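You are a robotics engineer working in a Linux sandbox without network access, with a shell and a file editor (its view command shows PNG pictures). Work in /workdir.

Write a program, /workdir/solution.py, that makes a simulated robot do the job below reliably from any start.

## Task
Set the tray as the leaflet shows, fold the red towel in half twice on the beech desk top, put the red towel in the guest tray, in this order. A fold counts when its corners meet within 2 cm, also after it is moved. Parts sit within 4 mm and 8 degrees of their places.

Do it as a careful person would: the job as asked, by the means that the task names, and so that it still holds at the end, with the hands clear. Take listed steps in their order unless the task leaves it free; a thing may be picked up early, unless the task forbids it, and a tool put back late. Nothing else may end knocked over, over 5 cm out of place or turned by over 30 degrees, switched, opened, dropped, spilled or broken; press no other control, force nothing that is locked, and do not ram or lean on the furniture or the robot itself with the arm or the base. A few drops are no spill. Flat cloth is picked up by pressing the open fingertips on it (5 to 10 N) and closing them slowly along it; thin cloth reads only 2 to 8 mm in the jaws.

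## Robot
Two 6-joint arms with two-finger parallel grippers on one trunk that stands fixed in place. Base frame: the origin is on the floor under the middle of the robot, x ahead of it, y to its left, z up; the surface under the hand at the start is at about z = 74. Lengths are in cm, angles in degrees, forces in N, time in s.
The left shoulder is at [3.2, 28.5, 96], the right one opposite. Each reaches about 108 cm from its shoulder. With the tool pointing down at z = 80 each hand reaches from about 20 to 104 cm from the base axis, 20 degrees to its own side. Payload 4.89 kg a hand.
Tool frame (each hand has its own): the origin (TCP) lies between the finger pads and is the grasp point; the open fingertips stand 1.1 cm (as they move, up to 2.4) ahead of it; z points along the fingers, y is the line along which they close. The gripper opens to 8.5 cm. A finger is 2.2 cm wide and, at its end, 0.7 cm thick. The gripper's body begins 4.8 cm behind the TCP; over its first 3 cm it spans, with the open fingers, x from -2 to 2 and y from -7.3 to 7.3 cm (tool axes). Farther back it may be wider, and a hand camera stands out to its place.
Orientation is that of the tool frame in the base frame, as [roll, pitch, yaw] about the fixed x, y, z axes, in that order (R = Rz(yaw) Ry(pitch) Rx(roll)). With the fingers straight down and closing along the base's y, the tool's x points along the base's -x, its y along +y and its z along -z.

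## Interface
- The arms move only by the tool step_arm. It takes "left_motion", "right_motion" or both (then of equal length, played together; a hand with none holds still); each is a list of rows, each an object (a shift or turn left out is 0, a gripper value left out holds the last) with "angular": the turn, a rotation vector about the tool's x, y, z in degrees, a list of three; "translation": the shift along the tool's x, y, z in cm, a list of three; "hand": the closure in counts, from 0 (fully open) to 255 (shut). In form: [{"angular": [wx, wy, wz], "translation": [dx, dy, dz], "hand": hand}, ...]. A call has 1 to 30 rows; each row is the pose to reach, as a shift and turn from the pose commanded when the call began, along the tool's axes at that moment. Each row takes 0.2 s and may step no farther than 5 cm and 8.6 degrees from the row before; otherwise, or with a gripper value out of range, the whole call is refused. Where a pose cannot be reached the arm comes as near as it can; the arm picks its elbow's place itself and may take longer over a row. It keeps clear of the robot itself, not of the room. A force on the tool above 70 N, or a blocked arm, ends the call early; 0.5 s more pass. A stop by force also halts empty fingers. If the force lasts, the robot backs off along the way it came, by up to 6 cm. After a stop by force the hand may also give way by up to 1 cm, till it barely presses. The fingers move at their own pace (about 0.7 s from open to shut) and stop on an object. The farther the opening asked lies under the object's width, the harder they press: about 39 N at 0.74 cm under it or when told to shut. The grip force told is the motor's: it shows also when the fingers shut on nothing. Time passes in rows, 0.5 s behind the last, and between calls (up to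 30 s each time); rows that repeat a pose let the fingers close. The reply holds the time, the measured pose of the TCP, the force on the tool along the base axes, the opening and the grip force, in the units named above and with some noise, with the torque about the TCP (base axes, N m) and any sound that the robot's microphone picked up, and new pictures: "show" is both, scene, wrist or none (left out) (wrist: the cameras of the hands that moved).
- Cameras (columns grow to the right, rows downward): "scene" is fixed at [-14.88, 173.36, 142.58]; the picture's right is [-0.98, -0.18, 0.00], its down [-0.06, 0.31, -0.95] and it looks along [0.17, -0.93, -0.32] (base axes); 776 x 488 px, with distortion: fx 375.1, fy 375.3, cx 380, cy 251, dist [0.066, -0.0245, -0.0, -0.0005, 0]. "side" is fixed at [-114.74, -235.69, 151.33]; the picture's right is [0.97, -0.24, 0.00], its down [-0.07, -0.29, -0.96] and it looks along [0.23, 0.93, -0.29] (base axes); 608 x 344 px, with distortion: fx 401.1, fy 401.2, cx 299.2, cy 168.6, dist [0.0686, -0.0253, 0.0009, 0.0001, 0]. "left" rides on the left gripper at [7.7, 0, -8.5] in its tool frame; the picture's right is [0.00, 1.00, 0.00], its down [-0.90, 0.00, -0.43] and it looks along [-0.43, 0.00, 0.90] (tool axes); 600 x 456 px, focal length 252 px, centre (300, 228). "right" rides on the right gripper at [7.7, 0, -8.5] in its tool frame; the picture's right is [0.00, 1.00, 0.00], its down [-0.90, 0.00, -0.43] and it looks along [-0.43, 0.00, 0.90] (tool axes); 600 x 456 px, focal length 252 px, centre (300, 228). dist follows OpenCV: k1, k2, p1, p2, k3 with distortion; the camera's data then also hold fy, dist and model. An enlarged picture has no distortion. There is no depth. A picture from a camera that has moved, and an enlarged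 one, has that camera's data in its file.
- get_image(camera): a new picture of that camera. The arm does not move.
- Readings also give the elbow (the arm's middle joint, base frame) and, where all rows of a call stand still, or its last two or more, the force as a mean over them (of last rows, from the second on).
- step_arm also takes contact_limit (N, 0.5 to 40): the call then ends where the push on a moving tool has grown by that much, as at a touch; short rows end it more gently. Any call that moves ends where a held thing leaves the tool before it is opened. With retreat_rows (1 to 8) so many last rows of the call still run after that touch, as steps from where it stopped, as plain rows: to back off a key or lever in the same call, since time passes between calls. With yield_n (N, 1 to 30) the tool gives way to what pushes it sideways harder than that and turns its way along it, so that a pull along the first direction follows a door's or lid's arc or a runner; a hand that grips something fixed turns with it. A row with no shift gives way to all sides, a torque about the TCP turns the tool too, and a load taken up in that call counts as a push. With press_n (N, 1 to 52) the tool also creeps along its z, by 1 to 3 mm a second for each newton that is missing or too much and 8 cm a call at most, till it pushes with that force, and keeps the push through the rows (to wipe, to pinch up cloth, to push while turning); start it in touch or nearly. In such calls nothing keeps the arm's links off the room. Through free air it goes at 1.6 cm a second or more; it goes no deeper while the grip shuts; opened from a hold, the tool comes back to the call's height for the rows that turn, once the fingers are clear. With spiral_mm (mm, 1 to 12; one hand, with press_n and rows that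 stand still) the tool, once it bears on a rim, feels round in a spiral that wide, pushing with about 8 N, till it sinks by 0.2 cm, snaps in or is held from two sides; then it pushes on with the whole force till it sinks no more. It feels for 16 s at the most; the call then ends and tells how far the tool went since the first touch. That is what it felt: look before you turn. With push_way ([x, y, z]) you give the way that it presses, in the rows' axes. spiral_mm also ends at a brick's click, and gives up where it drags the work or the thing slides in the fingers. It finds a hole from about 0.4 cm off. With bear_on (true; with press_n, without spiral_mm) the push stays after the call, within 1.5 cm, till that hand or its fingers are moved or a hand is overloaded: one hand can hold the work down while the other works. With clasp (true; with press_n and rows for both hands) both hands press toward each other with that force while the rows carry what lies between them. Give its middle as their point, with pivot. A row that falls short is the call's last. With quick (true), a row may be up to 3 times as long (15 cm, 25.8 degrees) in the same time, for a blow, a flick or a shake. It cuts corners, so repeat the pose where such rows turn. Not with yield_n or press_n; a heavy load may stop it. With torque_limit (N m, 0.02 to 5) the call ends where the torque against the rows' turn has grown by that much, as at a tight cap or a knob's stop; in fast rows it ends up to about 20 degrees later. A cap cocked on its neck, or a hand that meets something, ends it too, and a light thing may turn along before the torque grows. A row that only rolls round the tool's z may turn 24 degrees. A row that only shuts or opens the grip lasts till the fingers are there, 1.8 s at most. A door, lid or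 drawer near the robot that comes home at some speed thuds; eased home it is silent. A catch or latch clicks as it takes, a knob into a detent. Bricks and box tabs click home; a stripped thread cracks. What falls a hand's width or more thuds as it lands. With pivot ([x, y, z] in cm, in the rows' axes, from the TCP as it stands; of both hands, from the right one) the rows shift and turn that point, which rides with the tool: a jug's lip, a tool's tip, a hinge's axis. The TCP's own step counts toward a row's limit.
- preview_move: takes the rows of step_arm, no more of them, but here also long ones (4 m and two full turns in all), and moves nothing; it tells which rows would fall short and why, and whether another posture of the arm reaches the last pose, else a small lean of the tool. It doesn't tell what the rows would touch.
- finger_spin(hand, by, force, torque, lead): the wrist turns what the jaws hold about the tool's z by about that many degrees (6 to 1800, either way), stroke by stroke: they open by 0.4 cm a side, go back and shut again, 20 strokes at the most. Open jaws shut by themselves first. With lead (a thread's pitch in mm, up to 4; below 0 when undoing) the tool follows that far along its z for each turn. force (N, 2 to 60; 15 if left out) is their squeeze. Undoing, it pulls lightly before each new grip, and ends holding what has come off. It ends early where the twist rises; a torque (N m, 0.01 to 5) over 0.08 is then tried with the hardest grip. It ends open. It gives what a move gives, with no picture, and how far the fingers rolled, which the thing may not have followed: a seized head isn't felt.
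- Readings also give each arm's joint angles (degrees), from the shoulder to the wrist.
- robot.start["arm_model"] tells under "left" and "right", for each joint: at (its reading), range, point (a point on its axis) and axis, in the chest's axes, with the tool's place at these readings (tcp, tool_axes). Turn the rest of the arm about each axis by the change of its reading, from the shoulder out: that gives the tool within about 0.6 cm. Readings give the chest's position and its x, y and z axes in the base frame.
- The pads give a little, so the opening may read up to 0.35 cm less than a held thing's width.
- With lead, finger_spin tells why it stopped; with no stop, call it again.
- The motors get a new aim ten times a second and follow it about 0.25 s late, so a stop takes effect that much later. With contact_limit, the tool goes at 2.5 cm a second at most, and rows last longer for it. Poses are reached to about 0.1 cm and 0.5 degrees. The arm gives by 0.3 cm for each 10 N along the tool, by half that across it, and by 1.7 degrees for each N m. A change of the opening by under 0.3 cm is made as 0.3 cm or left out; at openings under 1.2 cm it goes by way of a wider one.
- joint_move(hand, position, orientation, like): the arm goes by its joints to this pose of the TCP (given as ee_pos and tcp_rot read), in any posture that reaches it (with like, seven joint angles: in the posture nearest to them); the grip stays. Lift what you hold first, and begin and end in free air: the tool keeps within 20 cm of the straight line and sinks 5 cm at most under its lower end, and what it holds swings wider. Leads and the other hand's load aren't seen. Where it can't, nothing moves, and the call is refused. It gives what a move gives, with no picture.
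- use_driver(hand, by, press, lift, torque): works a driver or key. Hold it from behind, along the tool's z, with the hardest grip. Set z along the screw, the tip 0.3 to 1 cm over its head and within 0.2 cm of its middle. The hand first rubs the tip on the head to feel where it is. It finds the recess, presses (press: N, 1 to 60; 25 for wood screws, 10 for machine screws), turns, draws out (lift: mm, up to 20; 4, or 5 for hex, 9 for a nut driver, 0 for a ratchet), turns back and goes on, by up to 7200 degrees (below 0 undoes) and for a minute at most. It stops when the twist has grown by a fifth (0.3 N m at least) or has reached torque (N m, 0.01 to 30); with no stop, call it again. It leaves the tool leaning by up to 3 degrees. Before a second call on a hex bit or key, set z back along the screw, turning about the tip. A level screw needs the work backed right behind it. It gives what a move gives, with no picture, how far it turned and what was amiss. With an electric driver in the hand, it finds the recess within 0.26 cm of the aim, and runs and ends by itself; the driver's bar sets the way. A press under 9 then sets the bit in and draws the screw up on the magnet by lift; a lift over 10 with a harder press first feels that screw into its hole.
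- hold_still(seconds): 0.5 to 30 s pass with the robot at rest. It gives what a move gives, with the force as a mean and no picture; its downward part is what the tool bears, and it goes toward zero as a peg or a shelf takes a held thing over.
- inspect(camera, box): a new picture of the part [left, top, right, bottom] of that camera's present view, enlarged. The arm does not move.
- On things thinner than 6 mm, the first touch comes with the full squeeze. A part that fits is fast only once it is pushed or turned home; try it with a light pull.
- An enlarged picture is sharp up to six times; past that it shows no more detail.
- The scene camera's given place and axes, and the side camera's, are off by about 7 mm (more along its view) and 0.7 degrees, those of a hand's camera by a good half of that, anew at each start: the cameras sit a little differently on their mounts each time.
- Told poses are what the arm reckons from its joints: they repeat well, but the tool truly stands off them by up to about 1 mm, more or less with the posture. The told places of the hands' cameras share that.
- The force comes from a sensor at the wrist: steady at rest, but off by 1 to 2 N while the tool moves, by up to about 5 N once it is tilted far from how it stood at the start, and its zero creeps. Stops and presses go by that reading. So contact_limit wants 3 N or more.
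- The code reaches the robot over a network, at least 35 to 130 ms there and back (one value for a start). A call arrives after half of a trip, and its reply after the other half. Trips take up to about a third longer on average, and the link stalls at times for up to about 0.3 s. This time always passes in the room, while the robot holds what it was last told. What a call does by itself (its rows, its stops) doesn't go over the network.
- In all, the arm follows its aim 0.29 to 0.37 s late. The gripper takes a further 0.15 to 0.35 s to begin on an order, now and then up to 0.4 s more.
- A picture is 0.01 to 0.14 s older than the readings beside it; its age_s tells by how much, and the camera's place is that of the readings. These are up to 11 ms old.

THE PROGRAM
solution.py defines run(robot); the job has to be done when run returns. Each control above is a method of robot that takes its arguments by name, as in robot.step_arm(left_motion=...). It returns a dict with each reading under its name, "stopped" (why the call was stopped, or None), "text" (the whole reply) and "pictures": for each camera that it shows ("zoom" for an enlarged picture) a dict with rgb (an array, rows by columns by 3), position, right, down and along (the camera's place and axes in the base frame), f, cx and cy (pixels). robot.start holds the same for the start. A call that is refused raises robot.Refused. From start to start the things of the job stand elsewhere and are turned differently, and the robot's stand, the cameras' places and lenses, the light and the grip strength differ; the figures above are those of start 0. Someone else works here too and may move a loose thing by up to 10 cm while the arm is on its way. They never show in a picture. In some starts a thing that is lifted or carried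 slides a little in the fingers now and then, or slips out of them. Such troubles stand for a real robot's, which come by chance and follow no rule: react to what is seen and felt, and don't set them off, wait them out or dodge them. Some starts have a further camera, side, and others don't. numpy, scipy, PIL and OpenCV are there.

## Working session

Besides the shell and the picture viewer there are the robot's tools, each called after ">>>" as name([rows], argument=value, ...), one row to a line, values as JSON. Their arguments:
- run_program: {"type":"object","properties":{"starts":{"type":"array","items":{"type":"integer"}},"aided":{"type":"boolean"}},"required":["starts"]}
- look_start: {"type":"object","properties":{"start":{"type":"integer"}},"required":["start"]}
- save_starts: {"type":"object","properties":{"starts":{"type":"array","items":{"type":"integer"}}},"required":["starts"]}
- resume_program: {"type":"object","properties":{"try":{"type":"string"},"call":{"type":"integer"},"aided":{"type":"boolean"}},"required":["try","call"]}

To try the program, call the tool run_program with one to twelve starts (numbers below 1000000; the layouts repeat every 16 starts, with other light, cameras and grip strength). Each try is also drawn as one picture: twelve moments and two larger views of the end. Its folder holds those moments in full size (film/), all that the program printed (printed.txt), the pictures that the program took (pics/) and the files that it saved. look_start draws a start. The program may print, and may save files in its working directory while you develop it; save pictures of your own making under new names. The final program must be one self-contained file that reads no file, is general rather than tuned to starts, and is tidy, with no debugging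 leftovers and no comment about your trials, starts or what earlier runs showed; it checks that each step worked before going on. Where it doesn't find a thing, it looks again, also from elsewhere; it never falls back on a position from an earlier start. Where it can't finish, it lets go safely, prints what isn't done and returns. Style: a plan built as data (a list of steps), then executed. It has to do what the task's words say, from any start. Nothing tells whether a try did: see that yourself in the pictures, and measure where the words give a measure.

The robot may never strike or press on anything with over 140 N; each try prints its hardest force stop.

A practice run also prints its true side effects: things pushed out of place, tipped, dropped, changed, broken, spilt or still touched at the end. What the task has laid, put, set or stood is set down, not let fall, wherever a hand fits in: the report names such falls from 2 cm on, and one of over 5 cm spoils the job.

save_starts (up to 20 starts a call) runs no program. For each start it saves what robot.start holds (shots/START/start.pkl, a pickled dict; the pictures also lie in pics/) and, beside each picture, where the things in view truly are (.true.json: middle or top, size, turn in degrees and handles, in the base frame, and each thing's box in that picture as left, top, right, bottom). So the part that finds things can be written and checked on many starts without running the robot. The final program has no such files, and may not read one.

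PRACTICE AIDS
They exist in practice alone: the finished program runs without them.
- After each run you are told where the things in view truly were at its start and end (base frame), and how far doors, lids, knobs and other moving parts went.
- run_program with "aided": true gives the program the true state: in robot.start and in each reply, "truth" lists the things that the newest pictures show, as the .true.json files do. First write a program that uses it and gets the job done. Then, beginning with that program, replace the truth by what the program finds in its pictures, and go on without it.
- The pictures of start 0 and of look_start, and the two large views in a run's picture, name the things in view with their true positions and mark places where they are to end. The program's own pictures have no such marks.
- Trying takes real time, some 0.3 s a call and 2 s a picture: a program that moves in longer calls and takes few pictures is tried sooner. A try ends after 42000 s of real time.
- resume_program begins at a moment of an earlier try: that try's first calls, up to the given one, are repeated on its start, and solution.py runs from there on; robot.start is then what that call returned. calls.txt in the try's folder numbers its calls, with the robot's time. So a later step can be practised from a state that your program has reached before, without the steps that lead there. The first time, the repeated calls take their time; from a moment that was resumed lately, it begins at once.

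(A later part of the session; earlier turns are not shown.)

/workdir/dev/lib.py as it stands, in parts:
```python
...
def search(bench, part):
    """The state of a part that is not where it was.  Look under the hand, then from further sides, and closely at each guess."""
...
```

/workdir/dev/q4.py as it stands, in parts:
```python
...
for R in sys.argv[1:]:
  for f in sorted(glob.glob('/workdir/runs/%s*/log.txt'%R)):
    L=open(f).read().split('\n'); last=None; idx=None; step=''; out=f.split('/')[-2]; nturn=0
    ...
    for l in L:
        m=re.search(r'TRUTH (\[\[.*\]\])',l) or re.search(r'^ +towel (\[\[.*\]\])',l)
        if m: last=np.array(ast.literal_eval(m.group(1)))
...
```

```bash
cd /workdir; awk '/STEP smooth/{c++} c==1' runs/060_start144/log.txt | awk '/STEP fold it/{exit} {print}' | cut -c1-230; cat dev/debug.py
```

```text
STEP smooth its corners
      corner [-1.  1.] 2.45
      corner [-1. -1.] 0.34
#101 726s step_arm t=269.6 | l10 [69.11, 19.23, 85.85] [138.0, 0.1, -134.0] F[1.4, -0.4, -1.8] o4.09 g0 | r10 [61.92, -41.97, 101.79] [-179.9, 0.0, 179.9] F[0.3, 0.3, -0.1] o4.00 g0 
#102 734s step_arm t=273.5 | l16 [63.31, 24.71, 79.88] [138.0, 0.2, -134.1] F[1.4, 0.0, -2.4] o4.09 g0 show=wrist
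      towel [[63.6, -12.5, 74.1], [82.5, -10.9, 74.8], [81.6, 26.3, 74.3], [64.8, 23.3, 74.1]] 0.83 76.1
#103 735s step_arm t=275.2 | l5 [63.28, 24.73, 88.89] [138.0, 0.2, -134.1] F[1.1, 0.3, -2.1] o4.09 g0 
#104 738s step_arm t=277.9 | l10 [75.43, 5.06, 111.9] [-179.9, 0.0, -179.9] F[0.4, 0.0, -0.4] o8.53 g0 | r10 [61.96, -41.96, 101.77] [-179.9, 0.0, 179.9] F[0.1, 0.2, -0.1] o8.53 g0 show=wrist
#105 738s inspect camera=left box=[166, 26, 457, 247]
   TRUTH [[63.6,-12.5,74.1],[82.5,-10.9,74.8],[81.6,26.3,74.3],[64.8,23.3,74.1]] sides 19.0 17.1 / 35.8 37.2 diag 42.8 38.5 all 42.77
#106 742s step_arm t=281.1 | l12 [66.21, 21.72, 77.06] [179.9, -0.1, -176.8] F[0.4, -0.5, 0.2] o4.03 g0 | r12 [68.01, -8.86, 77.02] [179.9, -0.1, -176.8] F[0.1, 0.2, 0.3] o3.97 g0 show=wrist
   touch left [66.2 21.7] changed 0.01
   touch right [68.  -8.9] changed 0.01
#107 747s step_arm t=282.7 | l4 [66.25, 21.69, 76.41] [179.7, -0.1, -176.8] F[-1.5, 0.0, 8.9] o4.09 g1 | r4 [68.03, -8.85, 76.32] [-179.9, 0.0, -176.8] F[-1.0, 0.0, 7.2] o4.00 g0 press_n=7.0
#108 759s step_arm t=285.4 | l10 [59.44, 21.37, 76.47] [-179.7, 0.4, 180.0] F[1.6, 0.1, 4.6] o4.09 g1 | r10 [59.42, -9.45, 76.33] [-179.9, 0.3, -179.7] F[2.0, 0.3, 6.3] o4.00 g0 press_n=6.0 show=wrist
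      towel [[55.5, -12.7, 72.9], [74.1, -12.0, 74.9], [75.1, 25.3, 74.3], [58.1, 23.0, 74.0]] 0.8 76.0
#109 763s step_arm t=287.1 | l5 [59.39, 21.38, 85.18] [-179.5, 0.2, -179.9] F[0.4, 0.1, -0.5] o4.03 g0 | r5 [59.37, -9.5, 85.12] [179.9, 0.0, -179.8] F[-0.1, 0.1, -0.2] o4.00 g0 
#110 766s step_arm t=291.2 | l17 [51.5, 22.2, 75.14] [107.0, -0.2, 108.3] F[1.0, -1.2, -0.4] o5.55 g0 | r17 [51.5, -10.22, 75.09] [-107.5, 0.1, -108.0] F[-0.7, 1.7, 0.7] o5.49 g0 
#111 770s step_arm t=292.6 | l3 [55.33, 23.45, 75.04] [107.0, -0.2, 108.0] F[0.4, -1.2, -0.7] o5.55 g0 | r3 [55.33, -11.45, 75.09] [-107.2, 0.2, -108.1] F[-0.9, 2.0, 0.3] o5.49 g0 show=wrist
      towel [[55.6, -12.6, 72.7], [74.0, -12.0, 74.9], [75.0, 25.3, 74.3], [58.2, 23.1, 74.1]] 0.8 76.0
#112 777s step_arm t=294.7 | l7 [54.56, 23.23, 77.24] [107.1, -0.2, 108.0] F[0.9, -1.0, -1.0] o5.55 g0 | r7 [54.51, -11.21, 77.32] [-107.2, 0.2, -108.1] F[-0.4, 2.0, 0.0] o5.49 g0 show=wrist
      towel [[54.9, -12.4, 74.7], [74.0, -12.0, 74.9], [75.0, 25.3, 74.3], [58.1, 23.0, 74.1]] 0.81 76.0
#113 786s step_arm t=297.2 | l9 [53.61, 22.85, 75.38] [107.0, -0.2, 108.0] F[0.8, -1.1, -0.2] o1.61 g0 | r9 [53.66, -10.88, 75.47] [-107.1, 0.2, -108.1] F[-0.7, 1.7, 0.6] o1.64 g0 show=wrist
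      towel [[54.8, -12.3, 74.7], [74.0, -12.0, 74.9], [75.0, 25.3, 74.3], [58.1, 23.0, 74.1]] 0.81 76.0
#114 791s step_arm t=298.5 | l3 [54.35, 23.13, 75.36] [107.0, -0.2, 108.0] F[1.0, -1.2, -0.6] o1.61 g0 | r3 [54.34, -11.11, 75.4] [-107.1, 0.2, -108.1] F[-1.3, 2.1, 0.4] o1.64 g0 show=wrist
      towel [[55.0, -12.4, 74.6], [74.0, -12.0, 74.9], [75.0, 25.3, 74.3], [58.2, 23.0, 74.1]] 0.81 76.0
#115 796s step_arm t=300.1 | l1 [54.35, 23.12, 75.15] [107.3, 0.3, 108.0] F[0.7, -1.2, -0.6] o1.33 g0 | r1 [54.37, -11.11, 75.22] [-107.1, -0.3, -108.1] F[-0.9, 2.1, 0.8] o1.36 g0 
#116 803s step_arm t=301.8 | l2 [54.35, 23.11, 75.15] [107.3, 0.3, 108.0] F[0.9, -1.4, -0.1] o0.25 g28 | r2 [54.37, -11.11, 75.22] [-107.1, -0.3, -108.1] F[-0.9, 2.1, 0.7] o0.19 g28 show=wrist
      towel [[55.0, -12.4, 74.9], [74.0, -12.0, 74.9], [75.0, 25.3, 74.3], [58.2, 23.1, 74.1]] 0.82 76.0
   clamped [0.25, 0.19]
#117 818s step_arm t=305.3 | l14 [63.95, 23.01, 104.26] [169.4, -17.9, 93.3] F[0.6, -0.7, -1.2] o0.25 g28 | r14 [63.91, -10.99, 104.21] [-169.2, -17.8, -93.2] F[0.4, 0.1, -0.3] o0.19 g28 show=wrist
      towel [[64.0, -12.3, 103.5], [65.9, -12.0, 76.6], [66.9, 25.0, 77.1], [64.1, 23.2, 100.3]] 0.12 103.6
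#118 824s step_arm t=306.7 | l6 [64.02, 23.67, 104.23] [169.3, -17.8, 93.4] F[0.4, -3.0, -0.7] o0.25 g27 | r6 [63.94, -11.68, 104.23] [-169.2, -17.7, -93.2] F[0.0, 2.4, 0.2] o0.19 g28 contact_limit=3.0 STOP stopped in row 4 (left 
   stretched to 36.9
#119 832s step_arm t=308.6 | l6 [51.76, 23.35, 104.59] [169.7, -17.5, 93.2] F[0.9, -1.0, -0.7] o0.25 g28 | r6 [51.84, -11.32, 104.64] [-169.4, -17.7, -93.1] F[0.8, 0.1, 0.2] o0.19 g28 show=wrist
      towel [[51.9, -12.6, 103.9], [54.0, -12.2, 77.0], [55.5, 25.3, 77.5], [51.9, 23.5, 100.6]] 0.11 103.9
#120 851s step_arm t=313.1 | l19 [84.34, 23.27, 77.2] [169.8, -17.5, 93.2] F[-1.4, -0.9, 5.7] o0.25 g28 | r19 [84.29, -11.39, 77.17] [-169.6, -17.6, -93.1] F[-1.8, 0.2, 7.9] o0.19 g28 show=wrist
      towel [[84.4, -12.7, 76.6], [60.2, -12.9, 74.1], [59.5, 26.4, 74.1], [83.6, 23.3, 74.1]] 0.94 76.6
#121 857s step_arm t=314.6 | l4 [85.55, 23.29, 77.11] [169.9, -17.6, 93.2] F[0.2, -0.5, -0.3] o2.48 g0 | r4 [85.54, -11.37, 77.06] [-169.7, -17.6, -93.1] F[-0.1, 0.0, 0.2] o2.48 g0 show=wrist
      towel [[87.0, -12.6, 74.8], [60.3, -12.9, 74.1], [59.5, 26.4, 74.1], [83.4, 23.4, 74.2]] 0.98 75.0
#122 861s step_arm t=316.9 | l8 [87.72, 23.29, 85.07] [169.8, -17.5, 93.2] F[0.7, -0.6, -0.5] o2.48 g0 | r8 [87.73, -11.39, 85.07] [-169.7, -17.6, -93.1] F[0.3, 0.2, -0.2] o2.48 g0 show=wrist
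      towel [[87.1, -12.6, 74.8], [60.1, -12.7, 74.1], [59.9, 26.5, 74.1], [84.2, 23.4, 75.4]] 0.98 75.4
#123 864s step_arm t=320.5 | l14 [74.17, 5.89, 111.88] [179.9, 0.1, 179.9] F[0.2, 0.1, -0.1] o8.53 g0 | r14 [61.93, -41.94, 101.97] [-179.8, -0.2, 179.9] F[0.2, 0.5, 0.2] o8.53 g0 show=wrist
#124 865s inspect camera=left box=[156, 26, 454, 252]
   TRUTH [[87.1,-12.6,74.8],[60.1,-12.7,74.1],[59.9,26.5,74.1],[84.2,23.4,75.4]] sides 27.0 24.5 / 36.1 39.2 diag 47.6 43.4 all 47.64
   open? share 0.99 [59.7 26.7] [ 60.3 -12.5] length 39.3 bow -0.5 -0.1
      corner [-1.  1.] 0.18
      corner [-1. -1.] 0.18
      corner [ 1. -1.] -0.17
      corner [1. 1.] 2.29
#125 867s step_arm t=323.3 | l10 [81.93, 21.25, 85.86] [137.9, 0.0, 134.9] F[0.7, -1.5, -0.7] o4.00 g0 | r10 [61.94, -41.91, 101.94] [-179.9, -0.2, 179.9] F[0.4, 0.2, -0.1] o4.00 g0 
#126 874s step_arm t=327.2 | l16 [87.53, 26.89, 79.9] [137.8, -0.1, 134.9] F[1.0, -1.2, -1.2] o4.00 g0 show=wrist
      towel [[87.1, -12.6, 74.8], [60.1, -12.7, 74.1], [59.9, 26.5, 74.1], [86.7, 25.9, 76.0]] 0.99 76.0
#127 875s step_arm t=328.9 | l5 [87.55, 26.87, 88.9] [137.8, -0.1, 134.9] F[1.1, -1.0, -1.4] o4.00 g0 
#128 878s step_arm t=331.6 | l10 [73.35, 6.97, 111.91] [-179.9, 0.0, 179.7] F[0.1, 0.2, -0.6] o8.53 g0 | r10 [61.95, -41.9, 101.93] [-179.9, -0.2, 179.9] F[0.1, -0.1, -0.1] o8.53 g0 show=wrist
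#129 878s inspect camera=left box=[151, 32, 446, 257]
   TRUTH [[87.1,-12.6,74.8],[60.1,-12.7,74.1],[59.9,26.5,74.1],[86.7,25.9,76.0]] sides 27.0 26.9 / 38.5 39.2 diag 47.6 46.9 all 47.64
   flat? share 1.00 [27.5 38.8]
   open? share 1.00 [59.7 26.7] [ 60.3 -12.5] length 39.3 bow -0.5 -0.1
      corner [-1.  1.] 0.35
      corner [-1. -1.] 0.18
      corner [ 1. -1.] -0.18
      corner [1. 1.] 0.18
   flat? share 1.00 [27.5 38.8]
   open? share 1.00 [59.7 26.7] [ 60.3 -12.5] length 39.3 bow -0.5 -0.1
      corner [-1.  1.] 0.35
      corner [-1. -1.] 0.18
      corner [ 1. -1.] -0.18
      corner [1. 1.] 0.18
import time, pickle, os
def truth(r):
    t=r.get('truth') or []
    if isinstance(t,dict): t=t.get('things',t)
    return {(x['name']+('_top' if 'top' in x else '')):x for x in t}
class Spy:
    """Logs every call to log.txt and keeps every reply that has pictures."""
    def __init__(s,robot):
        s.robot=robot; s.start=robot.start; s.Refused=robot.Refused; s.n=0; s.t0=time.time(); s.f=open('log.txt','a'); s.truth=truth(robot.start)
        Spy.me=s
    def note(s,*a):
        print(*a,file=s.f,flush=True)
    def __getattr__(s,name):
        def call(**k):
            r=getattr(s.robot,name)(**k); s.n+=1
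            line='#%d %.0fs %s'%(s.n,time.time()-s.t0,name)
            if 't' in r: line+=' t=%.1f'%r['t']
            for h in HANDS:
                if h+'_motion' in k and h+'_ee_pos' in r:
                    line+=' | %s%d %s %s F%s o%.2f g%.0f'%(h[0],len(k[h+'_motion']),r[h+'_ee_pos'],r[h+'_tcp_rot'],r[h+'_force'],r[h+'_opening'],r[h+'_grasp_force'])
            line+=' '+' '.join('%s=%s'%(a,b) for a,b in k.items() if 'motion' not in a)
            if r.get('stopped'): line+=' STOP '+r['stopped'][:70]
            extra=[l for l in r['text'].split('\n') if not l.startswith(('t:','left_','right_','chest','left joints','right joints','stopped')) and ' times; ' not in l and l.strip()]
            if extra: line+=' TEXT '+' / '.join(extra)[:300]
            s.note(line)
            if r.get('pictures'):
                pickle.dump(r,open('reply_%03d.pkl'%s.n,'wb'))
                T=truth(r); s.truth.update(T)
                t=T.get('red towel')
                if t and (t['own_corners']!=getattr(s,'was',None)):
                    s.was=t['own_corners']; s.note('      towel',t['own_corners'],t['lies_open'],t['top_z'])
            return r
        return call
def note(*a): Spy.me.note(*a)
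```

```bash
cd /workdir; cat > dev/q5.py <<'E'
"""q5.py RUN..: corner heights and corner deficits at each look during smoothing (order: nearL nearR farR farL)"""
import re,ast,glob,sys,numpy as np,pickle
for R in sys.argv[1:]:
  for f in sorted(glob.glob('/workdir/runs/%s*/log.txt'%R)):
    L=open(f).read().split('\n'); last=None; step=''; out=f.split('/')[-2][-3:]; shown=0
    def z():
        c=last.mean(0); idx={('R' if last[j,1]<c[1] else 'L')+('b' if last[j,0]>c[0] else 't'):j for j in range(4)}
        return ' z['+' '.join('%.1f'%(last[idx[k],2]-74.1) if k in idx else '?' for k in ('Lt','Rt','Rb','Lb'))+']'
    for l in L:
        m=re.search(r'TRUTH (\[\[.*\]\])',l)
        if m:
            last=np.array(ast.literal_eval(m.group(1)))
            if step.startswith('smooth'): out+=z(); shown=0
        if l.startswith('STEP'):
            step=l[5:].strip()
            if step.startswith('smooth'): out+='\n    '+z(); shown=2
            continue
        if not step.startswith('smooth'): continue
        m=re.match(r' +corner \[.*\] (\S+)',l)
        if m and shown<4: out+=' '+m[1]; shown+=1
        if 'stretched' in l: out+=' TURN'
        if re.search(r'\| [lr]\d+ .*\] \[-?1[34]\d\.\d, .*show=wrist',l): out+=' sweep'
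    print(out.replace('\n    ','',1))
E
python dev/q5.py 058 059 060
```

```text
112 z[0.0 0.6 2.2 0.6] 0.47 0.45 TURN z[0.0 0.0 0.0 0.1] 0.36 0.34 0.18 -0.09
113 z[0.0 1.6 1.0 0.6] 0.29 1.59 sweep z[0.0 1.2 1.6 0.6] TURN z[0.0 0.0 0.0 0.0] 0.18 0.00 0.36 0.52
114 z[0.0 0.0 1.7 1.6] 0.28 0.74 sweep z[0.0 0.0 1.7 1.6] TURN z[0.0 0.1 0.1 0.8] 0.34 0.36 0.18 0.01
115 z[0.4 0.3 0.0 1.7] 0.67 0.81 sweep z[0.4 0.3 0.0 1.7] TURN z[0.0 0.0 0.0 0.2] 0.13 0.20 0.38 0.17
116 z[0.0 0.0 1.5 2.1] 0.19 0.42 TURN z[0.4 0.0 0.0 0.4] 0.20 0.02 0.16 -0.08
117 z[0.0 0.0 0.2 2.1] 0.49 0.57 TURN z[1.0 0.0 0.1 0.0] 0.18 -0.01 0.34 0.19
118 z[0.0 0.3 1.9 1.2] -0.00 0.15 TURN z[0.0 0.1 0.0 0.3] 0.53 0.19 -0.00 -0.34
119 z[0.0 0.3 0.0 0.2] 1.43 0.71 sweep sweep z[0.0 0.3 0.0 0.2] TURN z[0.0 0.2 0.0 1.1] 0.40 0.08 0.19 -0.19
120 z[0.0 0.5 2.3 0.8] 0.41 0.61 TURN z[0.0 0.4 0.2 0.1] 0.38 -0.08 0.32 0.16
121 z[0.0 0.0 0.0 0.8] 0.18 0.39 TURN z[0.0 0.4 0.0 0.7] 0.53 0.00 0.00 -0.00
122 z[0.8 0.0 2.0 2.1] 0.45 0.16 TURN z[0.0 0.1 0.0 0.0] 0.46 0.03 0.15 -0.17
123 z[0.6 0.5 1.7 2.9] 0.30 0.16 TURN z[0.6 0.1 0.2 0.4] 0.52 0.00 0.17 -0.18
124 z[0.0 0.0 0.2 1.6] 1.25 0.04 sweep z[0.0 0.0 0.2 1.6] TURN z[0.0 0.0 1.3 0.0] 0.00 0.01 -0.09 0.36
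125 z[0.0 0.0 2.9 1.7] 0.72 -0.11 sweep z[0.0 0.0 2.6 2.1] TURN z[0.0 0.0 1.0 0.6] 0.24 0.34 -0.03 0.06
     z[0.4 0.5 1.4 0.9] 0.44 0.63 TURN z[0.1 1.8 0.1 0.9] 0.34 0.86 0.18 -0.21 sweep z[0.1 1.6 0.1 0.9] 0.18 0.70 0.03 -0.10 TURN z[0.0 0.2 0.1 0.0] 0.34 0.08 0.61 0.35
126 z[0.0 0.0 3.3 0.6] 0.29 0.47 TURN z[0.0 1.6 0.0 0.4] 0.19 0.01 0.35 -0.16
127 z[0.1 0.0 1.5 1.7] 0.37 0.87 z[0.1 0.0 1.5 1.7] TURN z[0.0 0.3 0.9 0.0] 0.35 0.18 -0.18 0.00
     z[0.0 0.4 2.5 0.0] 1.64 -0.14 sweep z[0.0 0.4 2.5 0.0] TURN z[0.3 1.5 0.1 0.9] 0.24 0.83 -0.08 0.55 sweep z[0.3 0.8 0.1 0.9] 0.23 0.35 -0.13 0.38
128 z[0.6 0.2 1.1 0.5] -0.02 1.07 z[0.6 0.1 1.1 0.5] TURN z[0.1 0.7 0.4 0.0] 0.18 0.35 -0.00 0.00
     z[0.0 0.0 3.1 4.0] 0.64 0.50 TURN z[0.0 0.6 0.3 0.2] 0.36 -0.03 0.15 -0.03
129 z[0.0 0.0 2.6 1.3] 0.27 0.27 TURN z[0.0 0.2 0.0 0.0] 0.21 0.08 0.16 0.22
130 z[0.0 0.0 1.8 0.8] 0.01 0.28 TURN z[0.0 0.2 0.6 0.4] 0.69 0.03 -0.33 -0.15
     z[0.0 0.0 0.6 1.7] 0.53 0.92 sweep z[0.0 0.0 0.6 1.7] TURN z[1.0 0.0 0.0 0.7] 0.89 0.17 0.00 -0.18 sweep z[1.0 0.0 0.0 0.7] 0.54 0.16 -0.19 -0.17
131 z[0.4 0.0 2.6 1.2] 0.61 1.79 sweep z[0.4 0.0 2.3 1.3] TURN z[0.0 0.0 0.8 0.1] 0.35 0.53 1.77 0.26 sweep z[0.0 0.0 2.2 0.1] 0.35 0.53 0.71 0.18 TURN z[0.0 0.0 0.0 0.4] 0.37 0.37 0.16 0.00
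132 z[0.0 0.5 1.1 2.1] 0.36 0.16 TURN z[0.2 0.0 0.0 0.9] -0.01 -0.16 0.19 -0.09
133 z[0.9 0.0 3.5 0.1] 0.53 0.73 sweep z[0.9 0.0 3.5 0.1] TURN z[0.0 0.2 0.2 0.0] 0.17 -0.16 0.33 0.54
134 z[0.0 0.0 3.2 1.1] 0.16 0.37 TURN z[0.0 0.2 0.1 0.7] 0.16 0.16 0.20 -0.37
135 z[0.1 1.5 2.6 2.2] 1.00 0.50 sweep z[0.1 1.5 2.6 2.2] TURN z[0.0 0.2 0.2 0.0] 0.20 -0.03 0.15 0.35
136 z[0.0 0.1 1.5 1.4] 0.53 0.51 TURN z[0.0 0.3 0.1 0.5] 0.34 0.19 0.40 0.01
137 z[0.9 0.0 0.9 0.4] 0.52 0.02 TURN z[1.8 0.0 0.0 0.4] 1.24 -0.18 0.00 -0.18 sweep z[1.3 0.0 0.0 0.4] 0.88 -0.00 0.00 -0.17 TURN z[0.2 0.0 0.5 0.0] 0.16 0.15 -0.17 0.47
     z[0.0 0.0 0.2 2.2] 1.58 0.09 sweep z[0.0 0.0 0.2 2.1] TURN z[0.3 0.0 0.6 0.0] 0.16 -0.12 -0.14 0.59
138 z[0.0 0.0 1.1 2.7] -0.12 0.62 TURN z[0.0 0.0 0.3 0.4] 0.37 0.69 0.26 -0.27
139 z[0.0 0.0 2.7 0.3] 0.31 0.85 sweep z[0.0 0.0 2.7 0.3] TURN z[0.0 0.1 0.0 0.2] 0.20 0.01 0.37 -0.05
     z[0.7 0.5 0.1 1.9] 0.18 0.01 TURN z[0.0 0.7 0.4 0.0] 0.27 0.20 -0.08 0.34
140 z[0.0 0.0 0.5 2.2] 0.74 0.29 sweep z[0.0 0.0 0.5 1.0] TURN z[0.0 0.0 0.2 1.8] 0.10 0.46 0.12 0.28
     z[0.0 0.0 1.2 1.5] 0.23 0.04 TURN z[0.0 0.0 1.2 0.9] 0.54 -0.00 -0.18 -0.43
141 z[0.0 0.3 1.2 0.1] 0.46 0.39 TURN z[0.1 0.3 0.0 0.6] 0.36 -0.08 0.19 -0.02
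     z[0.0 0.8 1.2 0.0] 1.01 0.42 sweep z[0.0 0.8 1.3 0.0] TURN z[0.6 0.0 0.1 1.8] 0.44 0.22 0.02 0.35
     z[0.0 2.4 3.3 0.4] 0.14 1.20 sweep z[0.0 2.4 1.1 0.2] TURN z[0.9 0.0 0.0 0.5] 0.27 0.19 0.45 -0.07
     z[0.0 2.0 0.9 1.2] 0.51 1.00 TURN z[1.0 0.0 0.0 0.6] 0.46 0.26 0.56 -0.34
142 z[0.0 0.0 0.3 2.5] 0.54 0.36 TURN z[0.2 0.0 0.2 0.4] 0.17 0.36 0.01 0.01
143 z[0.0 0.0 1.5 1.5] 0.09 0.00 TURN z[0.0 0.4 0.1 0.0] 0.35 0.19 0.00 0.17
     z[0.4 1.0 0.2 3.1] 1.06 0.37 sweep z[0.4 1.0 0.2 3.1] TURN z[0.0 0.0 0.0 0.4] 0.01 0.09 0.36 -0.09
     z[0.6 0.0 1.4 1.2] 0.48 0.33 TURN z[0.8 0.0 0.2 0.6] 1.33 0.01 0.17 -0.35 sweep z[1.5 0.0 0.2 0.6] 1.24 0.00 0.17 -0.35
144 z[0.0 0.0 0.9 0.2] 2.45 0.34 sweep z[0.0 0.0 0.7 0.2] TURN z[0.0 0.0 0.7 1.3] 0.18 0.18 -0.17 2.29 sweep z[0.0 0.0 0.7 1.9] 0.35 0.18 -0.18 0.18
     z[0.4 2.0 2.3 0.0] 0.48 0.08 TURN z[0.9 1.6 0.0 0.0] 0.01 0.01 -0.00 0.18
145 z[0.5 0.7 1.6 2.5] -0.04 0.12 TURN z[0.2 0.2 0.2 0.0] 0.58 0.23 0.01 0.22
146 z[0.0 0.1 0.4 0.6] 0.14 0.27 TURN z[0.0 0.3 0.0 1.1] 0.35 0.01 0.16 -0.17
     z[0.0 0.0 2.4 2.5] 0.33 0.03 TURN z[0.0 0.5 0.2 1.0] 0.35 0.18 0.00 -0.18
     z[0.0 0.0 2.7 2.1] 0.21 0.57 TURN z[0.0 0.1 0.1 1.4] 0.18 -0.04 0.17 -0.36
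147 z[0.0 0.0 1.7 3.1] 2.38 0.26 sweep z[0.0 0.0 0.8 2.7] TURN z[1.6 0.0 0.8 1.5] 0.21 0.00 -0.16 2.11 sweep z[1.6 0.0 0.8 2.0] 0.05 0.01 -0.17 0.19
     z[0.5 0.0 0.0 2.8] 0.27 0.16 TURN z[1.2 0.0 1.4 0.0] 0.71 0.36 0.00 0.18 sweep z[1.1 0.0 1.4 0.0] 0.54 0.36 -0.09 0.18
```

```bash
cd /workdir; cat src/c_vision.py | sed -n 1,150p; cat src/d_bench.py
```

```text
# ---------------------------------------------------------------- pictures

CELL = 0.25
WORK_X = np.arange(50.0, 112.0, CELL)
WORK_Y = np.arange(-66.0, 66.0, CELL)


def plane(xs, ys, z):
    """A level grid of points: its rows run along x, its columns along y."""
    x, y = np.meshgrid(xs, ys, indexing="ij")
    return np.stack([x, y, np.full_like(x, z)], axis=-1)


GRID = plane(WORK_X, WORK_Y, 0.0)[..., :2]


def sample(image, pixels):
    pixels = np.asarray(pixels, np.float32)
    return cv2.remap(image, pixels[..., 0], pixels[..., 1], cv2.INTER_LINEAR, borderMode=cv2.BORDER_REPLICATE)


def ramp(value, low, high):
    return np.clip((value - low) / (high - low), 0.0, 1.0)


class Camera:
    """What is known of a hand camera: its error on the mount, and the desk's tint as it sees it."""

    def __init__(self):
        self.mount = np.zeros(6)
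        self.tint = None


class View:
    """One picture of a hand camera."""

    def __init__(self, picture, camera, opening):
        self.camera, self.opening = camera, opening
        self.told_eye = np.array(picture["position"], float)
        told = np.array([picture["right"], picture["down"], picture["along"]], float).T
        self.told_axes = Rotation.from_matrix(told).as_matrix()
        self.focal = float(picture["f"])
        self.centre = np.array([picture["cx"], picture["cy"]], float) - 0.5
        self.tone = np.log(cv2.GaussianBlur(picture["rgb"].astype(np.float32), (0, 0), 0.8) + 6.0)
        self.size = np.array(self.tone.shape[1::-1])

    @property
    def eye(self):
        return self.told_eye + self.told_axes @ self.camera.mount[:3]

    @property
    def axes(self):
        return self.told_axes @ Rotation.from_rotvec(self.camera.mount[3:], degrees=True).as_matrix()

    def project(self, points):
        local = (points - self.eye) @ self.axes
        return self.centre + self.focal * local[..., :2] / np.maximum(local[..., 2:], 0.1)

    def sees(self, points):
        """Whether these points lie in the picture and clear of the hand's own fingers."""
        pixels, slit = self.project(points), self.opening / 2
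        aside, down = np.moveaxis((pixels - self.centre) / self.focal, -1, 0)
        depth = np.minimum((points - self.eye) @ self.axes[:, 2], 15.0)
        between = (np.abs(aside) * depth < slit - 0.15) & (down < 0.62)
        beside = (np.abs(aside) > 0.15 * slit + 0.1) & (down < 0.3)
        inside = np.all((pixels > 1) & (pixels < self.size - 2), axis=-1) & (depth > 1.0)
        return inside & ((down < 0.1) | between | beside)

    def chroma(self):
        return np.stack([self.tone[..., 0] - self.tone[..., 1], self.tone[..., 2] - self.tone[..., 1]], axis=-1)

    def learn_tint(self, desk):
        grid = plane(np.arange(62.0, 92.0), np.arange(-25.0, 45.0), desk)
        self.camera.tint = np.median(sample(self.chroma(), self.project(grid))[self.sees(grid)], axis=0)

    def colour(self, name):
        """How much each pixel looks like a material, from 0 to 1, whatever the shadows."""
        red, blue = np.moveaxis(self.chroma() - self.camera.tint, -1, 0)
        if name == "clay":
            return ramp(red, 0.08, 0.22)
        if name == "grey":
            return ramp(blue - red, 0.15, 0.42)
        if name == "light grey":
            return self.colour("grey") * ramp(self.tone[..., 1] - np.percentile(self.tone[..., 1], 75), -1.1, -0.6)
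        if name == "gold":
            return ramp(-blue, -0.2, 0.4)
        if name == "wood":
            return (1 - ramp(np.abs(blue - red), 0.15, 0.25)) * (1 - ramp(red + 0.65 * blue, 0.08, 0.16))
        pale = ramp(blue + 0.25 * red, 0.06, 0.16)
        return pale if name == "pale" else pale * ramp(red + 0.65 * blue, 0.05, 0.15)


# ---------------------------------------------------------------- round things

@dataclass(frozen=True)
class Round:
    """A turned shape.  Heights count from its foot."""

    name: str
    colour: str
    face: tuple          # inner radius, outer radius and height of its face as seen from above
    edges: tuple         # radius and height of each sharp circle
    height: float
    profile: tuple = ()  # radius and height of the circles that make its silhouette
    width: float = 0.0   # where the jaws take it
    tips: float = 0.0    # height of the fingertips there
    belt: float = 0.0    # height at which the jaws take it, at its full width, once it has tipped over
    rests: tuple = ()    # the tilts at which it can then lie


CUP = Round("clay cup", "clay", (0.0, 2.9, 7.2), ((2.89, 7.2), (2.5, 7.14)), 7.2,
            ((2.0, 0.0), (2.8, 1.95), (2.89, 7.2)), 5.8, 4.0, 4.0, (89.0, 180.0))
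STRAINER = Round("tea strainer", "grey", (0.0, 2.9, 4.9), ((2.93, 4.8), (2.18, 4.7)), 4.9,
                 ((2.0, 0.05), (2.93, 4.1), (2.93, 4.8)), 5.8, 4.15, 4.4, (77.0, 180.0))
LID = Round("clay lid", "clay", (0.0, 2.9, 1.1), ((2.89, 1.13), (1.0, 2.84)), 3.0,
            ((2.87, 0.83), (2.89, 1.13)), 2.0, 1.45, 1.0, (138.0, 180.0))
POT = Round("sugar pot", "grey", (0.0, 2.2, 3.8), ((1.93, 4.25),), 5.6,
            ((1.63, 0.0), (2.18, 1.35), (2.22, 3.0), (1.93, 4.25), (0.4, 5.57)), 4.4, 1.9, 2.4, (90.0,))
BIG_RING = Round("large ring", "gold", (2.17, 2.97, 0.75), ((2.97, 0.77), (2.17, 0.5)), 0.8)
SMALL_RING = Round("small ring", "gold", (1.75, 2.48, 0.75), ((2.48, 0.77), (1.75, 0.5)), 0.8)
PARTS = (CUP, STRAINER, LID, POT)
RINGS = (BIG_RING, SMALL_RING)
TRAY_FLOOR = 0.5
LEVEL = np.eye(5)[:2]


def spot(shape, views, foot, near=None, within=3.0, taken=()):
    """Where the shape's face stands out best from its surroundings, and how well (0 to 1)."""
    xs, ys = WORK_X, WORK_Y
    if near is not None:
        xs, ys = (c + np.arange(-within - 4.5, within + 4.6, CELL) for c in near[:2])
    inner, outer, height = shape.face
    radius = np.hypot(*np.mgrid[-17:18, -17:18]) * CELL
    face = (radius >= inner) & (radius <= outer - 0.1)
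    around = (radius < inner - 0.3) | (radius > outer + 0.3) & (radius < outer + 1.1)
    grid = plane(xs, ys, foot + height)
    total, weight = np.zeros(grid.shape[:2]), np.zeros(grid.shape[:2])
    for view in views:
        seen = view.sees(grid).astype(np.float32)
        value = sample(view.colour(shape.colour), view.project(grid)) * seen
        kernels = [(k / k.sum()).astype(np.float32) for k in (face, around)]
        shares = [cv2.filter2D(seen, -1, k, borderType=cv2.BORDER_CONSTANT) for k in kernels]
        means = [cv2.filter2D(value, -1, k) / np.maximum(s, 0.05) for k, s in zip(kernels, shares)]
        trust = ramp(shares[0], 0.5, 0.9) * ramp(shares[1], 0.2, 0.6)
        total += trust * (means[0] - means[1])
        weight += trust
    score = total / np.maximum(weight, max(1.0, 0.6 * len(views)))
    if near is not None:


# ---------------------------------------------------------------- the work place

class Bench:
    """The robot at the desk, with all that it has found out about the place."""

    def __init__(self, robot):
        self.robot = robot
        self.arms = Arms(robot)
        self.cameras = {hand: Camera() for hand in HANDS}
        self.desk = DESK_GUESS
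        self.places = {}
        self.seated = []
        self.wood = None
        self.front = None
        self.cloth = None
        self.pinched = None  # where the corner lies by which the towel was last drawn out
        self.stripe = 0.0  # how far beyond the towel's middle a stripe runs
        self.turns = 0  # how often the spread towel has been turned over

    def shown(self, hand):
        """The picture that came with the last move."""
        return View(self.arms.reply["pictures"][hand], self.cameras[hand], self.arms.opening(hand))

    def look(self, hand):
        picture = self.robot.get_image(camera=hand)["pictures"][hand]
        return View(picture, self.cameras[hand], self.arms.opening(hand))

    def go(self, hand, *poses, **options):
        if self.arms.move({hand: list(poses)}, **options):
            raise Trouble(f"the {hand} hand was stopped: {self.arms.halt}")

    def go_both(self, paths, **options):
        if self.arms.move(paths, **options):
            raise Trouble(f"the hands were stopped: {self.arms.halt}")

    def raised(self, hand, height):
        pose = self.arms.pose(hand)
        pose[2] = max(pose[2], self.desk + height)
        return self.within_reach(hand, pose)

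    def within_reach(self, hand, pose, spare=1.5):
        """The pose, drawn in toward the shoulder as far as the arm needs."""
        inward = unit(self.arms.links[hand]["shoulder"][:2] - pose[:2])
        while self.arms.spare_reach(hand, pose) < spare:
            pose = shifted(pose, 0.5 * inward)
        return pose

    def view_from(self, hand, xy, height, yaw=0.0):
        pose = self.within_reach(hand, pose_at(xy, self.desk + height, yaw))
        self.go(hand, self.raised(hand, min(height, 16.0)), pose, opening=OPEN, show="wrist")
        return self.shown(hand)

    def overview(self):
        """Both hands look down on the whole desk."""
        paths = {hand: [self.raised(hand, 16.0), pose_at((77.0, 23.0 * SIDE[hand]), self.desk + 42.0)] for hand in HANDS}
        self.go_both(paths, opening=OPEN, show="wrist")
        views = [self.shown(hand) for hand in HANDS]
        for view in views:
            view.learn_tint(self.desk)
        self.wood = bare_wood(views, self.desk)
        return views

    def parked(self, hand):
        return pose_at((62.0, 42.0 * SIDE[hand]), self.desk + 28.0)

    def rings(self):
        """The point between the tray's two rings."""
        return np.mean([self.places[ring][:2] for ring in RINGS], axis=0)

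    def bare_spot(self, near, but=None):
        """A place near this one with bare desk top all round it, and no part (but one) between it and the front edge."""
        room = np.minimum(ndimage.distance_transform_edt(np.pad(self.wood, 1))[1:-1, 1:-1] * CELL, 8.0)
        for shape, place in self.places.items():
            if shape is not but:
                room = np.minimum(room, np.linalg.norm(np.minimum(GRID - place[:2], (0.0, np.inf)), axis=-1) - 3.0)
        room -= 0.15 * np.linalg.norm(GRID - near, axis=-1)
        return GRID[np.unravel_index(np.argmax(room), room.shape)]


def bare_wood(views, desk):
    """The cells of the work area where some view shows bare desk top."""
    grid = plane(WORK_X, WORK_Y, desk)
    wood = np.zeros(grid.shape[:2], bool)
    for view in views:
        wood |= view.sees(grid) & (sample(view.colour("wood"), view.project(grid)) > 0.5)
    return ndimage.binary_opening(wood, iterations=3)


def front_edge(views, desk):
    """The x at which the desk top begins."""
    wood = bare_wood(views, desk)[:, np.abs(WORK_Y) < 20.0]
    return float(np.median(WORK_X[np.argmax(wood, axis=0)])) + 2 * CELL


def find_things(views, desk):
    found = {}
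    for shapes, foot in (((CUP, LID), desk), ((STRAINER, POT), desk), (RINGS, desk + TRAY_FLOOR)):
        found.update(spot_all(shapes, views, foot, taken=[place for place, _ in found.values()]))
    return {shape: place for shape, (place, score) in found.items() if score > 0.3}


def feel_desk(bench):
    """Touch a bare spot of the desk with the open fingertips."""
    arms, xy = bench.arms, bench.bare_spot((70.0, -12.0))
    bench.go("right", *(tip_pose(xy, bench.desk + height, OPEN) for height in (10.0, 2.0)))
    if arms.move({"right": [tip_pose(xy, bench.desk - 2.0, OPEN)]}, step=0.25, contact_limit=4.0):
        arms.rest(["right"])
        give = 0.03 * max(arms.reply["right_force"][2], 0.0)
        bench.desk = arms.measured("right")[2] - tip_length(OPEN) + 0.3 * give
    bench.go("right", bench.raised("right", 14.0))


def survey(bench):
    """Find the parts and the rings from several sides, and calibrate the hand cameras on them."""
    views = bench.overview()
    for xy in ((70.0, -38.0), (80.0, -8.0), (62.0, -20.0), None):
        bench.places = find_things(views, bench.desk)
        missing = [shape.name for shape in PARTS + RINGS if shape not in bench.places]
        if not missing:
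            break
        if xy is None:
            raise Trouble("not found: " + ", ".join(missing))
        views.append(bench.view_from("right", xy, 34.0))
    feel_desk(bench)
    parts, rings = (np.mean([bench.places[shape][:2] for shape in group], axis=0) for group in (PARTS, RINGS))
    views += [bench.view_from("right", parts, height, yaw) for height, yaw in ((19.0, 70.0), (21.0, -70.0))]
    ring_view = bench.view_from("right", rings + (-4.0, 2.0), 16.0, -10.0)
    bench.go("right", bench.parked("right"))
    views += [bench.view_from("left", parts + (-3.0, 7.0), height, yaw) for height, yaw in ((19.0, -90.0), (21.0, 40.0))]
    bench.go("left", bench.parked("left"))
    bench.places.update(find_things(views, bench.desk))
    for ring, (place, score) in spot_all(RINGS, [ring_view], bench.desk + TRAY_FLOOR).items():
        if score > 0.3:
            bench.places[ring] = place
    calibrate(views + [ring_view], bench.places)
    bench.front = front_edge(views[:2], bench.desk)
```

```bash
cd /workdir; cat src/a_head.py src/b_motion.py; cat dev/common.py; cat dev/zz.py
```

```text
"""Set the guest tea tray, fold the red towel twice and lay it in the tray.

Lengths are in cm and angles in degrees, in the robot's base frame.  A hand's pose is the
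6-vector (x, y, z, yaw, lean x, lean y): at yaw 0 the hand camera looks along +x and the jaws
close along y; the lean is the way the fingers point off the vertical, its length the angle.
"""
import itertools
from dataclasses import dataclass, replace
from functools import cached_property, partial
from typing import Callable, Optional

import cv2
import numpy as np
from scipy import ndimage, optimize
from scipy.spatial.transform import Rotation

HANDS = ("left", "right")
SIDE = {"left": 1.0, "right": -1.0}
UP = np.array([0.0, 0.0, 1.0])
TOOL_DOWN = np.diag([-1.0, 1.0, -1.0])
DESK_GUESS = 74.0
OPEN = 8.5
FINGER_WIDTH = 2.2


class Trouble(Exception):
    """A step did not work out."""


# ---------------------------------------------------------------- geometry

def unit(vector):
    return np.asarray(vector, float) / max(np.linalg.norm(vector), 1e-9)


def heading(angle):
    return np.array([np.cos(np.radians(angle)), np.sin(np.radians(angle))])


def bearing(vector):
    return float(np.degrees(np.arctan2(vector[1], vector[0])))


def wrap(angle, period=360.0):
    return (angle + period / 2) % period - period / 2


def across(vector):
    return np.array([-vector[1], vector[0]])


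def gap(a, b):
    return float(np.linalg.norm(np.asarray(a)[:2] - np.asarray(b)[:2]))


def turned(xy, about, angle):
    offset = xy - about
    return about + offset[0] * heading(angle) + offset[1] * heading(angle + 90.0)


def pose_at(xy, z, yaw=0.0, lean=(0.0, 0.0)):
    return np.array([xy[0], xy[1], z, yaw, lean[0], lean[1]], float)


def shifted(pose, xy=(0.0, 0.0), z=0.0):
    return pose + np.array([xy[0], xy[1], z, 0.0, 0.0, 0.0])


def swing(lean):
    return Rotation.from_rotvec([lean[1], -lean[0], 0.0], degrees=True).as_matrix()


def axes_of(pose):
    return swing(pose[4:]) @ Rotation.from_euler("z", pose[3], degrees=True).as_matrix() @ TOOL_DOWN


def pose_of(point, axes, near_yaw):
    lean = unit(axes[:2, 2]) * np.degrees(np.arccos(np.clip(-axes[2, 2], -1.0, 1.0)))
    yaw = bearing((swing(lean).T @ axes @ TOOL_DOWN)[:, 0])
    return pose_at(point, point[2], near_yaw + wrap(yaw - near_yaw), lean)


def tip_length(opening):
    """How far the fingertips stand ahead of the TCP at this opening."""
    return float(np.interp(opening, [0.0, 2.0, 4.5, 5.8, 7.0, 8.5], [2.45, 2.42, 2.2, 1.98, 1.68, 1.1]))


def tip_pose(xy, z, opening, yaw=0.0, lean=(0.0, 0.0)):
    """The pose that puts the point between the fingertips at this place."""
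    pose = pose_at(xy, z, yaw, lean)
    pose[:3] -= tip_length(opening) * axes_of(pose)[:, 2]
    return pose


# ---------------------------------------------------------------- the arms

class Arms:
    """Moves the hands along paths of poses and keeps the newest readings."""

    STILL = {"translation": [0.0, 0.0, 0.0], "angular": [0.0, 0.0, 0.0]}
    GIVE = 0.055  # how far the told pose lies under the measured one for each newton of push

    def __init__(self, robot):
        self.robot = robot
        self.reply = robot.start
        self.halt = None
        self.aim = dict.fromkeys(HANDS, np.zeros(6))
        self.aim = {hand: self.measured(hand) for hand in HANDS}
        self.links = {hand: self._links(hand) for hand in HANDS}

    def _links(self, hand):
        model = self.robot.start["arm_model"][hand]
        point, axis = np.array(model["point"]), np.array(model["axis"])
        tcp, along = np.array(model["tcp"]), np.array(model["tool_axes"])[2]
        hinge = unit(axis[1])
        wrist = (tcp - point[5]) @ along
        centre = tcp - wrist * along

        def span(a, b):
            return np.linalg.norm(np.cross(a - b, hinge))

        return {"shoulder": point[0] + self.robot.start["chest position"], "wrist": wrist,
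                "aside": (centre - point[0]) @ hinge, "offset": span(centre, point[4]),
                "length": span(point[3], point[1]) + span(point[4], point[3])}

    def spare_reach(self, hand, pose):
        """How much longer the arm could stretch at this pose."""
        link, along = self.links[hand], axes_of(pose)[:, 2]
        centre = pose[:3] - link["wrist"] * along - link["shoulder"]
        turn = bearing(centre) - np.degrees(np.arcsin(link["aside"] / np.linalg.norm(centre[:2])))
        hinge = np.append(across(heading(turn)), 0.0)
        elbow_end = centre - link["offset"] * unit(np.cross(along, hinge))
        return link["length"] - np.linalg.norm(np.cross(elbow_end, hinge))

    def reaching(self, hand, xy, z, yaw, opening=0.0, lean=(0.0, 0.0)):
        """The pose with the fingertips' lowest edge at this place, leaning outward no more than the reach asks for.

        Where it can, it leans so that both fingertips stay level.
        """
        outward = unit(np.asarray(xy)[:2] - self.links[hand]["shoulder"][:2])
        if opening and abs(outward @ heading(yaw)) > 0.6:
            outward = heading(yaw) * np.sign(outward @ heading(yaw))
        for angle in np.arange(0.0, 50.0, 2.0):
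            pose = tip_pose(xy, z, opening, yaw, np.asarray(lean) + angle * outward)
            if self.spare_reach(hand, pose) > 2.0:
                break
        return shifted(pose, z=FINGER_WIDTH / 2 * abs(axes_of(pose)[2, 0]))

    def measured(self, hand):
        axes = Rotation.from_euler("xyz", self.reply[hand + "_tcp_rot"], degrees=True).as_matrix()
        return pose_of(self.reply[hand + "_ee_pos"], axes, self.aim[hand][3])

    def pose(self, hand):
        """The pose that the hand was last told to hold."""
        return self.aim[hand].copy()

    def force(self, hand):
        return np.array(self.reply[hand + "_force"], float)

    def opening(self, hand):
        return float(self.reply[hand + "_opening"])

    def holds_part(self, hand):
        """Whether the jaws press on something thicker than cloth."""
        return self.reply[hand + "_grasp_force"] > 6.0 and self.opening(hand) > 1.6

    def _step(self, rows, **options):
        self.reply = self.robot.step_arm(**{hand + "_motion": r for hand, r in rows.items()}, **options)
        errors = {hand: self.measured(hand) - self.aim[hand] for hand in rows}
        short = "press_n" not in options and any(np.linalg.norm(error[:3]) > 1.0 for error in errors.values())
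        self.halt = self.reply["stopped"] or ("it fell short" if short else None)
        for hand, error in errors.items():
            self.aim[hand] = self.aim[hand] + (1.0 if self.halt or "press_n" in options else 0.25) * error
            if "press_n" in options:
                self.aim[hand][2] -= self.GIVE * max(self.force(hand)[2], 0.0)
        return bool(self.halt)

    @staticmethod
    def _counts(opening):
        return int(np.clip(round(255 * (1 - opening / OPEN)), 0, 255))

    def move(self, paths, step=4.5, opening=None, **options):
        """Play equally long lists of poses together.  Returns True if the move was stopped."""
        paths = {hand: np.vstack([self.pose(hand), path]) for hand, path in paths.items()}
        legs = np.array([np.diff(path, axis=0) for path in paths.values()])
        shift = np.linalg.norm(legs[..., :3], axis=2) / step
        turn = np.hypot(legs[..., 3], np.linalg.norm(legs[..., 4:], axis=2)) / 7.5
        clock = np.append(0.0, np.cumsum(np.maximum(shift, turn).max(axis=0) + 1e-6))
        ticks = np.linspace(0.0, clock[-1], int(np.ceil(clock[-1])) + 1)[1:]
        if "contact_limit" not in options:
            ticks = np.append(ticks[:-1], clock[-1] - np.array([0.25 * ticks[0], 0.0]))
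        for part in np.array_split(ticks, int(np.ceil(len(ticks) / 30))):
            rows = {}
            for hand, path in paths.items():
                poses = np.array([np.interp(part, clock, column) for column in path.T]).T
                rows[hand] = [self._row(self.aim[hand], pose, opening) for pose in poses]
                self.aim[hand] = poses[-1]
            if self._step(rows, **options):
                return True
        return False

    def _row(self, start, pose, opening):
        axes = axes_of(start)
        turn = Rotation.from_matrix(axes.T @ axes_of(pose)).as_rotvec(degrees=True)
        row = {"translation": (axes.T @ (pose - start)[:3]).tolist(), "angular": turn.tolist()}
        return row if opening is None else dict(row, hand=self._counts(opening))

    def grip(self, hands, *openings, **options):
        """Take the jaws through these openings with the hands at rest."""
        rows = [dict(self.STILL, hand=self._counts(opening)) for opening in openings]
        return self._step({hand: rows for hand in hands}, **options)

    def grip_moving(self, ends, start, end, **options):
        """Change the opening slowly while the hands go to these poses."""
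        rows, shares = {}, np.linspace(0.0, 1.0, int(abs(start - end) / 0.45) + 2)[1:]
        for hand, last in ends.items():
            first, self.aim[hand] = self.aim[hand], last
            rows[hand] = [self._row(first, first + share * (last - first), start + share * (end - start)) for share in shares]
        return self._step(rows, **options)

    def rest(self, hands, rows=2, **options):
        return self._step({hand: [self.STILL] * rows for hand in hands}, **options)
def dump(bench):
    pickle.dump(dict(desk=bench.desk,places={s.name:p for s,p in bench.places.items()},cams={h:(c.mount,c.tint) for h,c in bench.cameras.items()},wood=bench.wood,front=bench.front),open('state.pkl','wb'))
def resume(robot,d):
    bench=Bench.__new__(Bench); st=pickle.load(open(d+'/state.pkl','rb'))
    if 'arm_model' not in robot.start:
        s0=pickle.load(open('/workdir/shots/0/start.pkl','rb')); robot.start=dict(s0,**robot.start)
    bench.__init__(robot); bench.desk=st['desk']; bench.wood=st['wood']
    bench.front=st.get('front',57.3)
    for h,(m,t) in st['cams'].items(): bench.cameras[h].mount=m; bench.cameras[h].tint=t
    bench.places={s:st['places'][s.name] for s in PARTS+RINGS}; bench.seated=list(PARTS); dump(bench)
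    return bench
def corners(): return np.array(Spy.me.truth['red towel']['own_corners'])
def snapshot(bench,hand,cloth):
    if cloth.share<0.02: return
    v=cloth.view; px=v.project(np.column_stack([cloth.points,np.full(len(cloth.points),bench.desk)])); lo,hi=px.min(0)-20,px.max(0)+20
    c=(lo+hi)/2; h=max((hi-lo)[0]/2,(hi-lo)[1]/2*600/456); h=np.array([h,h*456/600]); c=np.clip(c,h,v.size-h)
    try: bench.robot.inspect(camera=hand,box=[int(x) for x in (*(c-h),*(c+h))])
    except Exception as e: note('zoom',e)
    if 'red towel' in Spy.me.truth:
        C=corners(); d=np.linalg.norm(C[:,None]-C[None],axis=-1); note('   TRUTH',str(C.tolist()).replace(' ',''),'sides %.1f %.1f / %.1f %.1f diag %.1f %.1f all %.2f'%(d[0,1],d[2,3],d[0,3],d[1,2],d[0,2],d[1,3],d.max()))
"""zz.py RUN_start first last cols scale: all hand zooms between two calls"""
from util import *
import re
d='/workdir/runs/'+sys.argv[1]; ims=[];names=[]
for l in open(d+'/log.txt'):
    m=re.match(r'#(\d+) \S+ inspect camera=(left|right)',l)
    if m and int(sys.argv[2])<=int(m[1])<=int(sys.argv[3]):
        ims.append(cv2.resize(reply(d,int(m[1]))['pictures']['zoom']['rgb'][:,:,::-1],(600,456))); names.append('#'+m[1]+m[2][0])
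mont(ims,'/workdir/view/a.png',int(sys.argv[4]),float(sys.argv[5]),names)
```

```bash
cd /workdir; for s in 137 139 143 147; do echo == $s; grep -n "SETBACK\|STEP spread\|STEP smooth\|pinched" runs/060_start$s/log.txt | while IFS=: read n r; do c=$(head -$n runs/060_start$s/log.txt | grep -o '^#[0-9]*' | tail -1); echo "$c $r"; done | tr '\n' ';' | cut -c1-1200; echo; done
```

```text
== 137
#53 STEP spread the towel out;#59    pinched [0.32];#68    pinched [0.63];#80    pinched [0.23, 0.32];#93    pinched [0.23, 0.23];#108    pinched [0.27];#116    pinched [0.23];#130    pinched [0.4, 0.36];#138 STEP smooth its corners;#225 SETBACK the towel does not lie as it should;#231 STEP spread the towel out;#239    pinched [0.21];#249    pinched [0.27];#257 SETBACK the towel is not in the right hand;#261 STEP spread the towel out;#269    pinched [0.17];#279    pinched [0.23];#287    pinched [0.53];#300    pinched [0.23, 0.36];#313    pinched [0.23, 0.23];#321 STEP smooth its corners;#408 SETBACK the towel does not lie as it should;#414 STEP spread the towel out;#426    pinched [0.21];#436    pinched [0.4];#440 SETBACK the towel is still bunched up;#444 STEP spread the towel out;

== 139
#55 STEP spread the towel out;#62    pinched [0.32];#70    pinched [0.92];#82    pinched [0.28];#90    pinched [0.24];#104    pinched [0.24, 0.32];#112 STEP smooth its corners;#200 SETBACK the jaws did not close on all layers of the towel;#213 SETBACK the jaws did not close on all layers of the towel;#219 STEP spread the towel out;#227    pinched [0.2];#237    pinched [0.28];#241 SETBACK the towel is still bunched up;#245 STEP spread the towel out;#253    pinched [0.48];#263    pinched [0.36];#273    pinched [0.32];#286 SETBACK the towel is not in the left hand;#290 STEP spread the towel out;#297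    pinched [0.2];#306    pinched [0.36];#315    pinched [1.2];#328    pinched [0.24];#336    pinched [0.36];#349    pinched [0.2];#358    pinched [0.4];#370    pinched [0.24, 0.28];#384    pinched [0.28, 0.24];#392 STEP smooth its corners;#439 SETBACK the towel does not lie as it should;#445 STEP spread the towel out;

== 143
#53 STEP spread the towel out;#61    pinched [0.24];#69    pinched [0.24];#81    pinched [0.91, 0.29];#89 STEP smooth its corners;#152 SETBACK the towel does not lie as it should;#158 STEP spread the towel out;#165    pinched [0.24];#175    pinched [0.45];#183    pinched [0.32];#195    pinched [0.29, 0.29];#203 STEP smooth its corners;#280 SETBACK the towel does not lie as it should;#286 STEP spread the towel out;#293    pinched [0.4];#302    pinched [0.45];#306 SETBACK the towel is still bunched up;#310 STEP spread the towel out;#318    pinched [0.4];#327    pinched [0.32];#336    pinched [0.48];#348    pinched [0.4];#356    pinched [0.45];#368    pinched [0.45, 0.4];#381    pinched [0.35, 0.29];#394    pinched [0.32];#403    pinched [0.24];#416    pinched [0.29, 0.32];#424 STEP smooth its corners;#507 SETBACK the towel does not lie as it should;#513 STEP spread the towel out;

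== 147
#55 STEP spread the towel out;#61    pinched [0.44];#69    pinched [0.56];#81    pinched [0.24, 0.64];#93    pinched [0.28, 0.24];#101 STEP smooth its corners;#185 SETBACK the towel does not lie as it should;#191 STEP spread the towel out;#203    pinched [0.32];#214    pinched [0.44];#218 SETBACK the towel is still bunched up;#222 STEP spread the towel out;#230    pinched [0.28];#240    pinched [0.24];#248    pinched [0.28];#261    pinched [0.36, 0.4];#274    pinched [0.32];#282    pinched [0.48];#296    pinched [0.28, 0.96];#304 STEP smooth its corners;
```

```bash
cd /workdir/dev; python zz.py 060_start139 214 392 7 0.42; cp ../view/a.png ../view/b.png; python zz.py 060_start143 280 424 7 0.42
```

```text
(no output)
```

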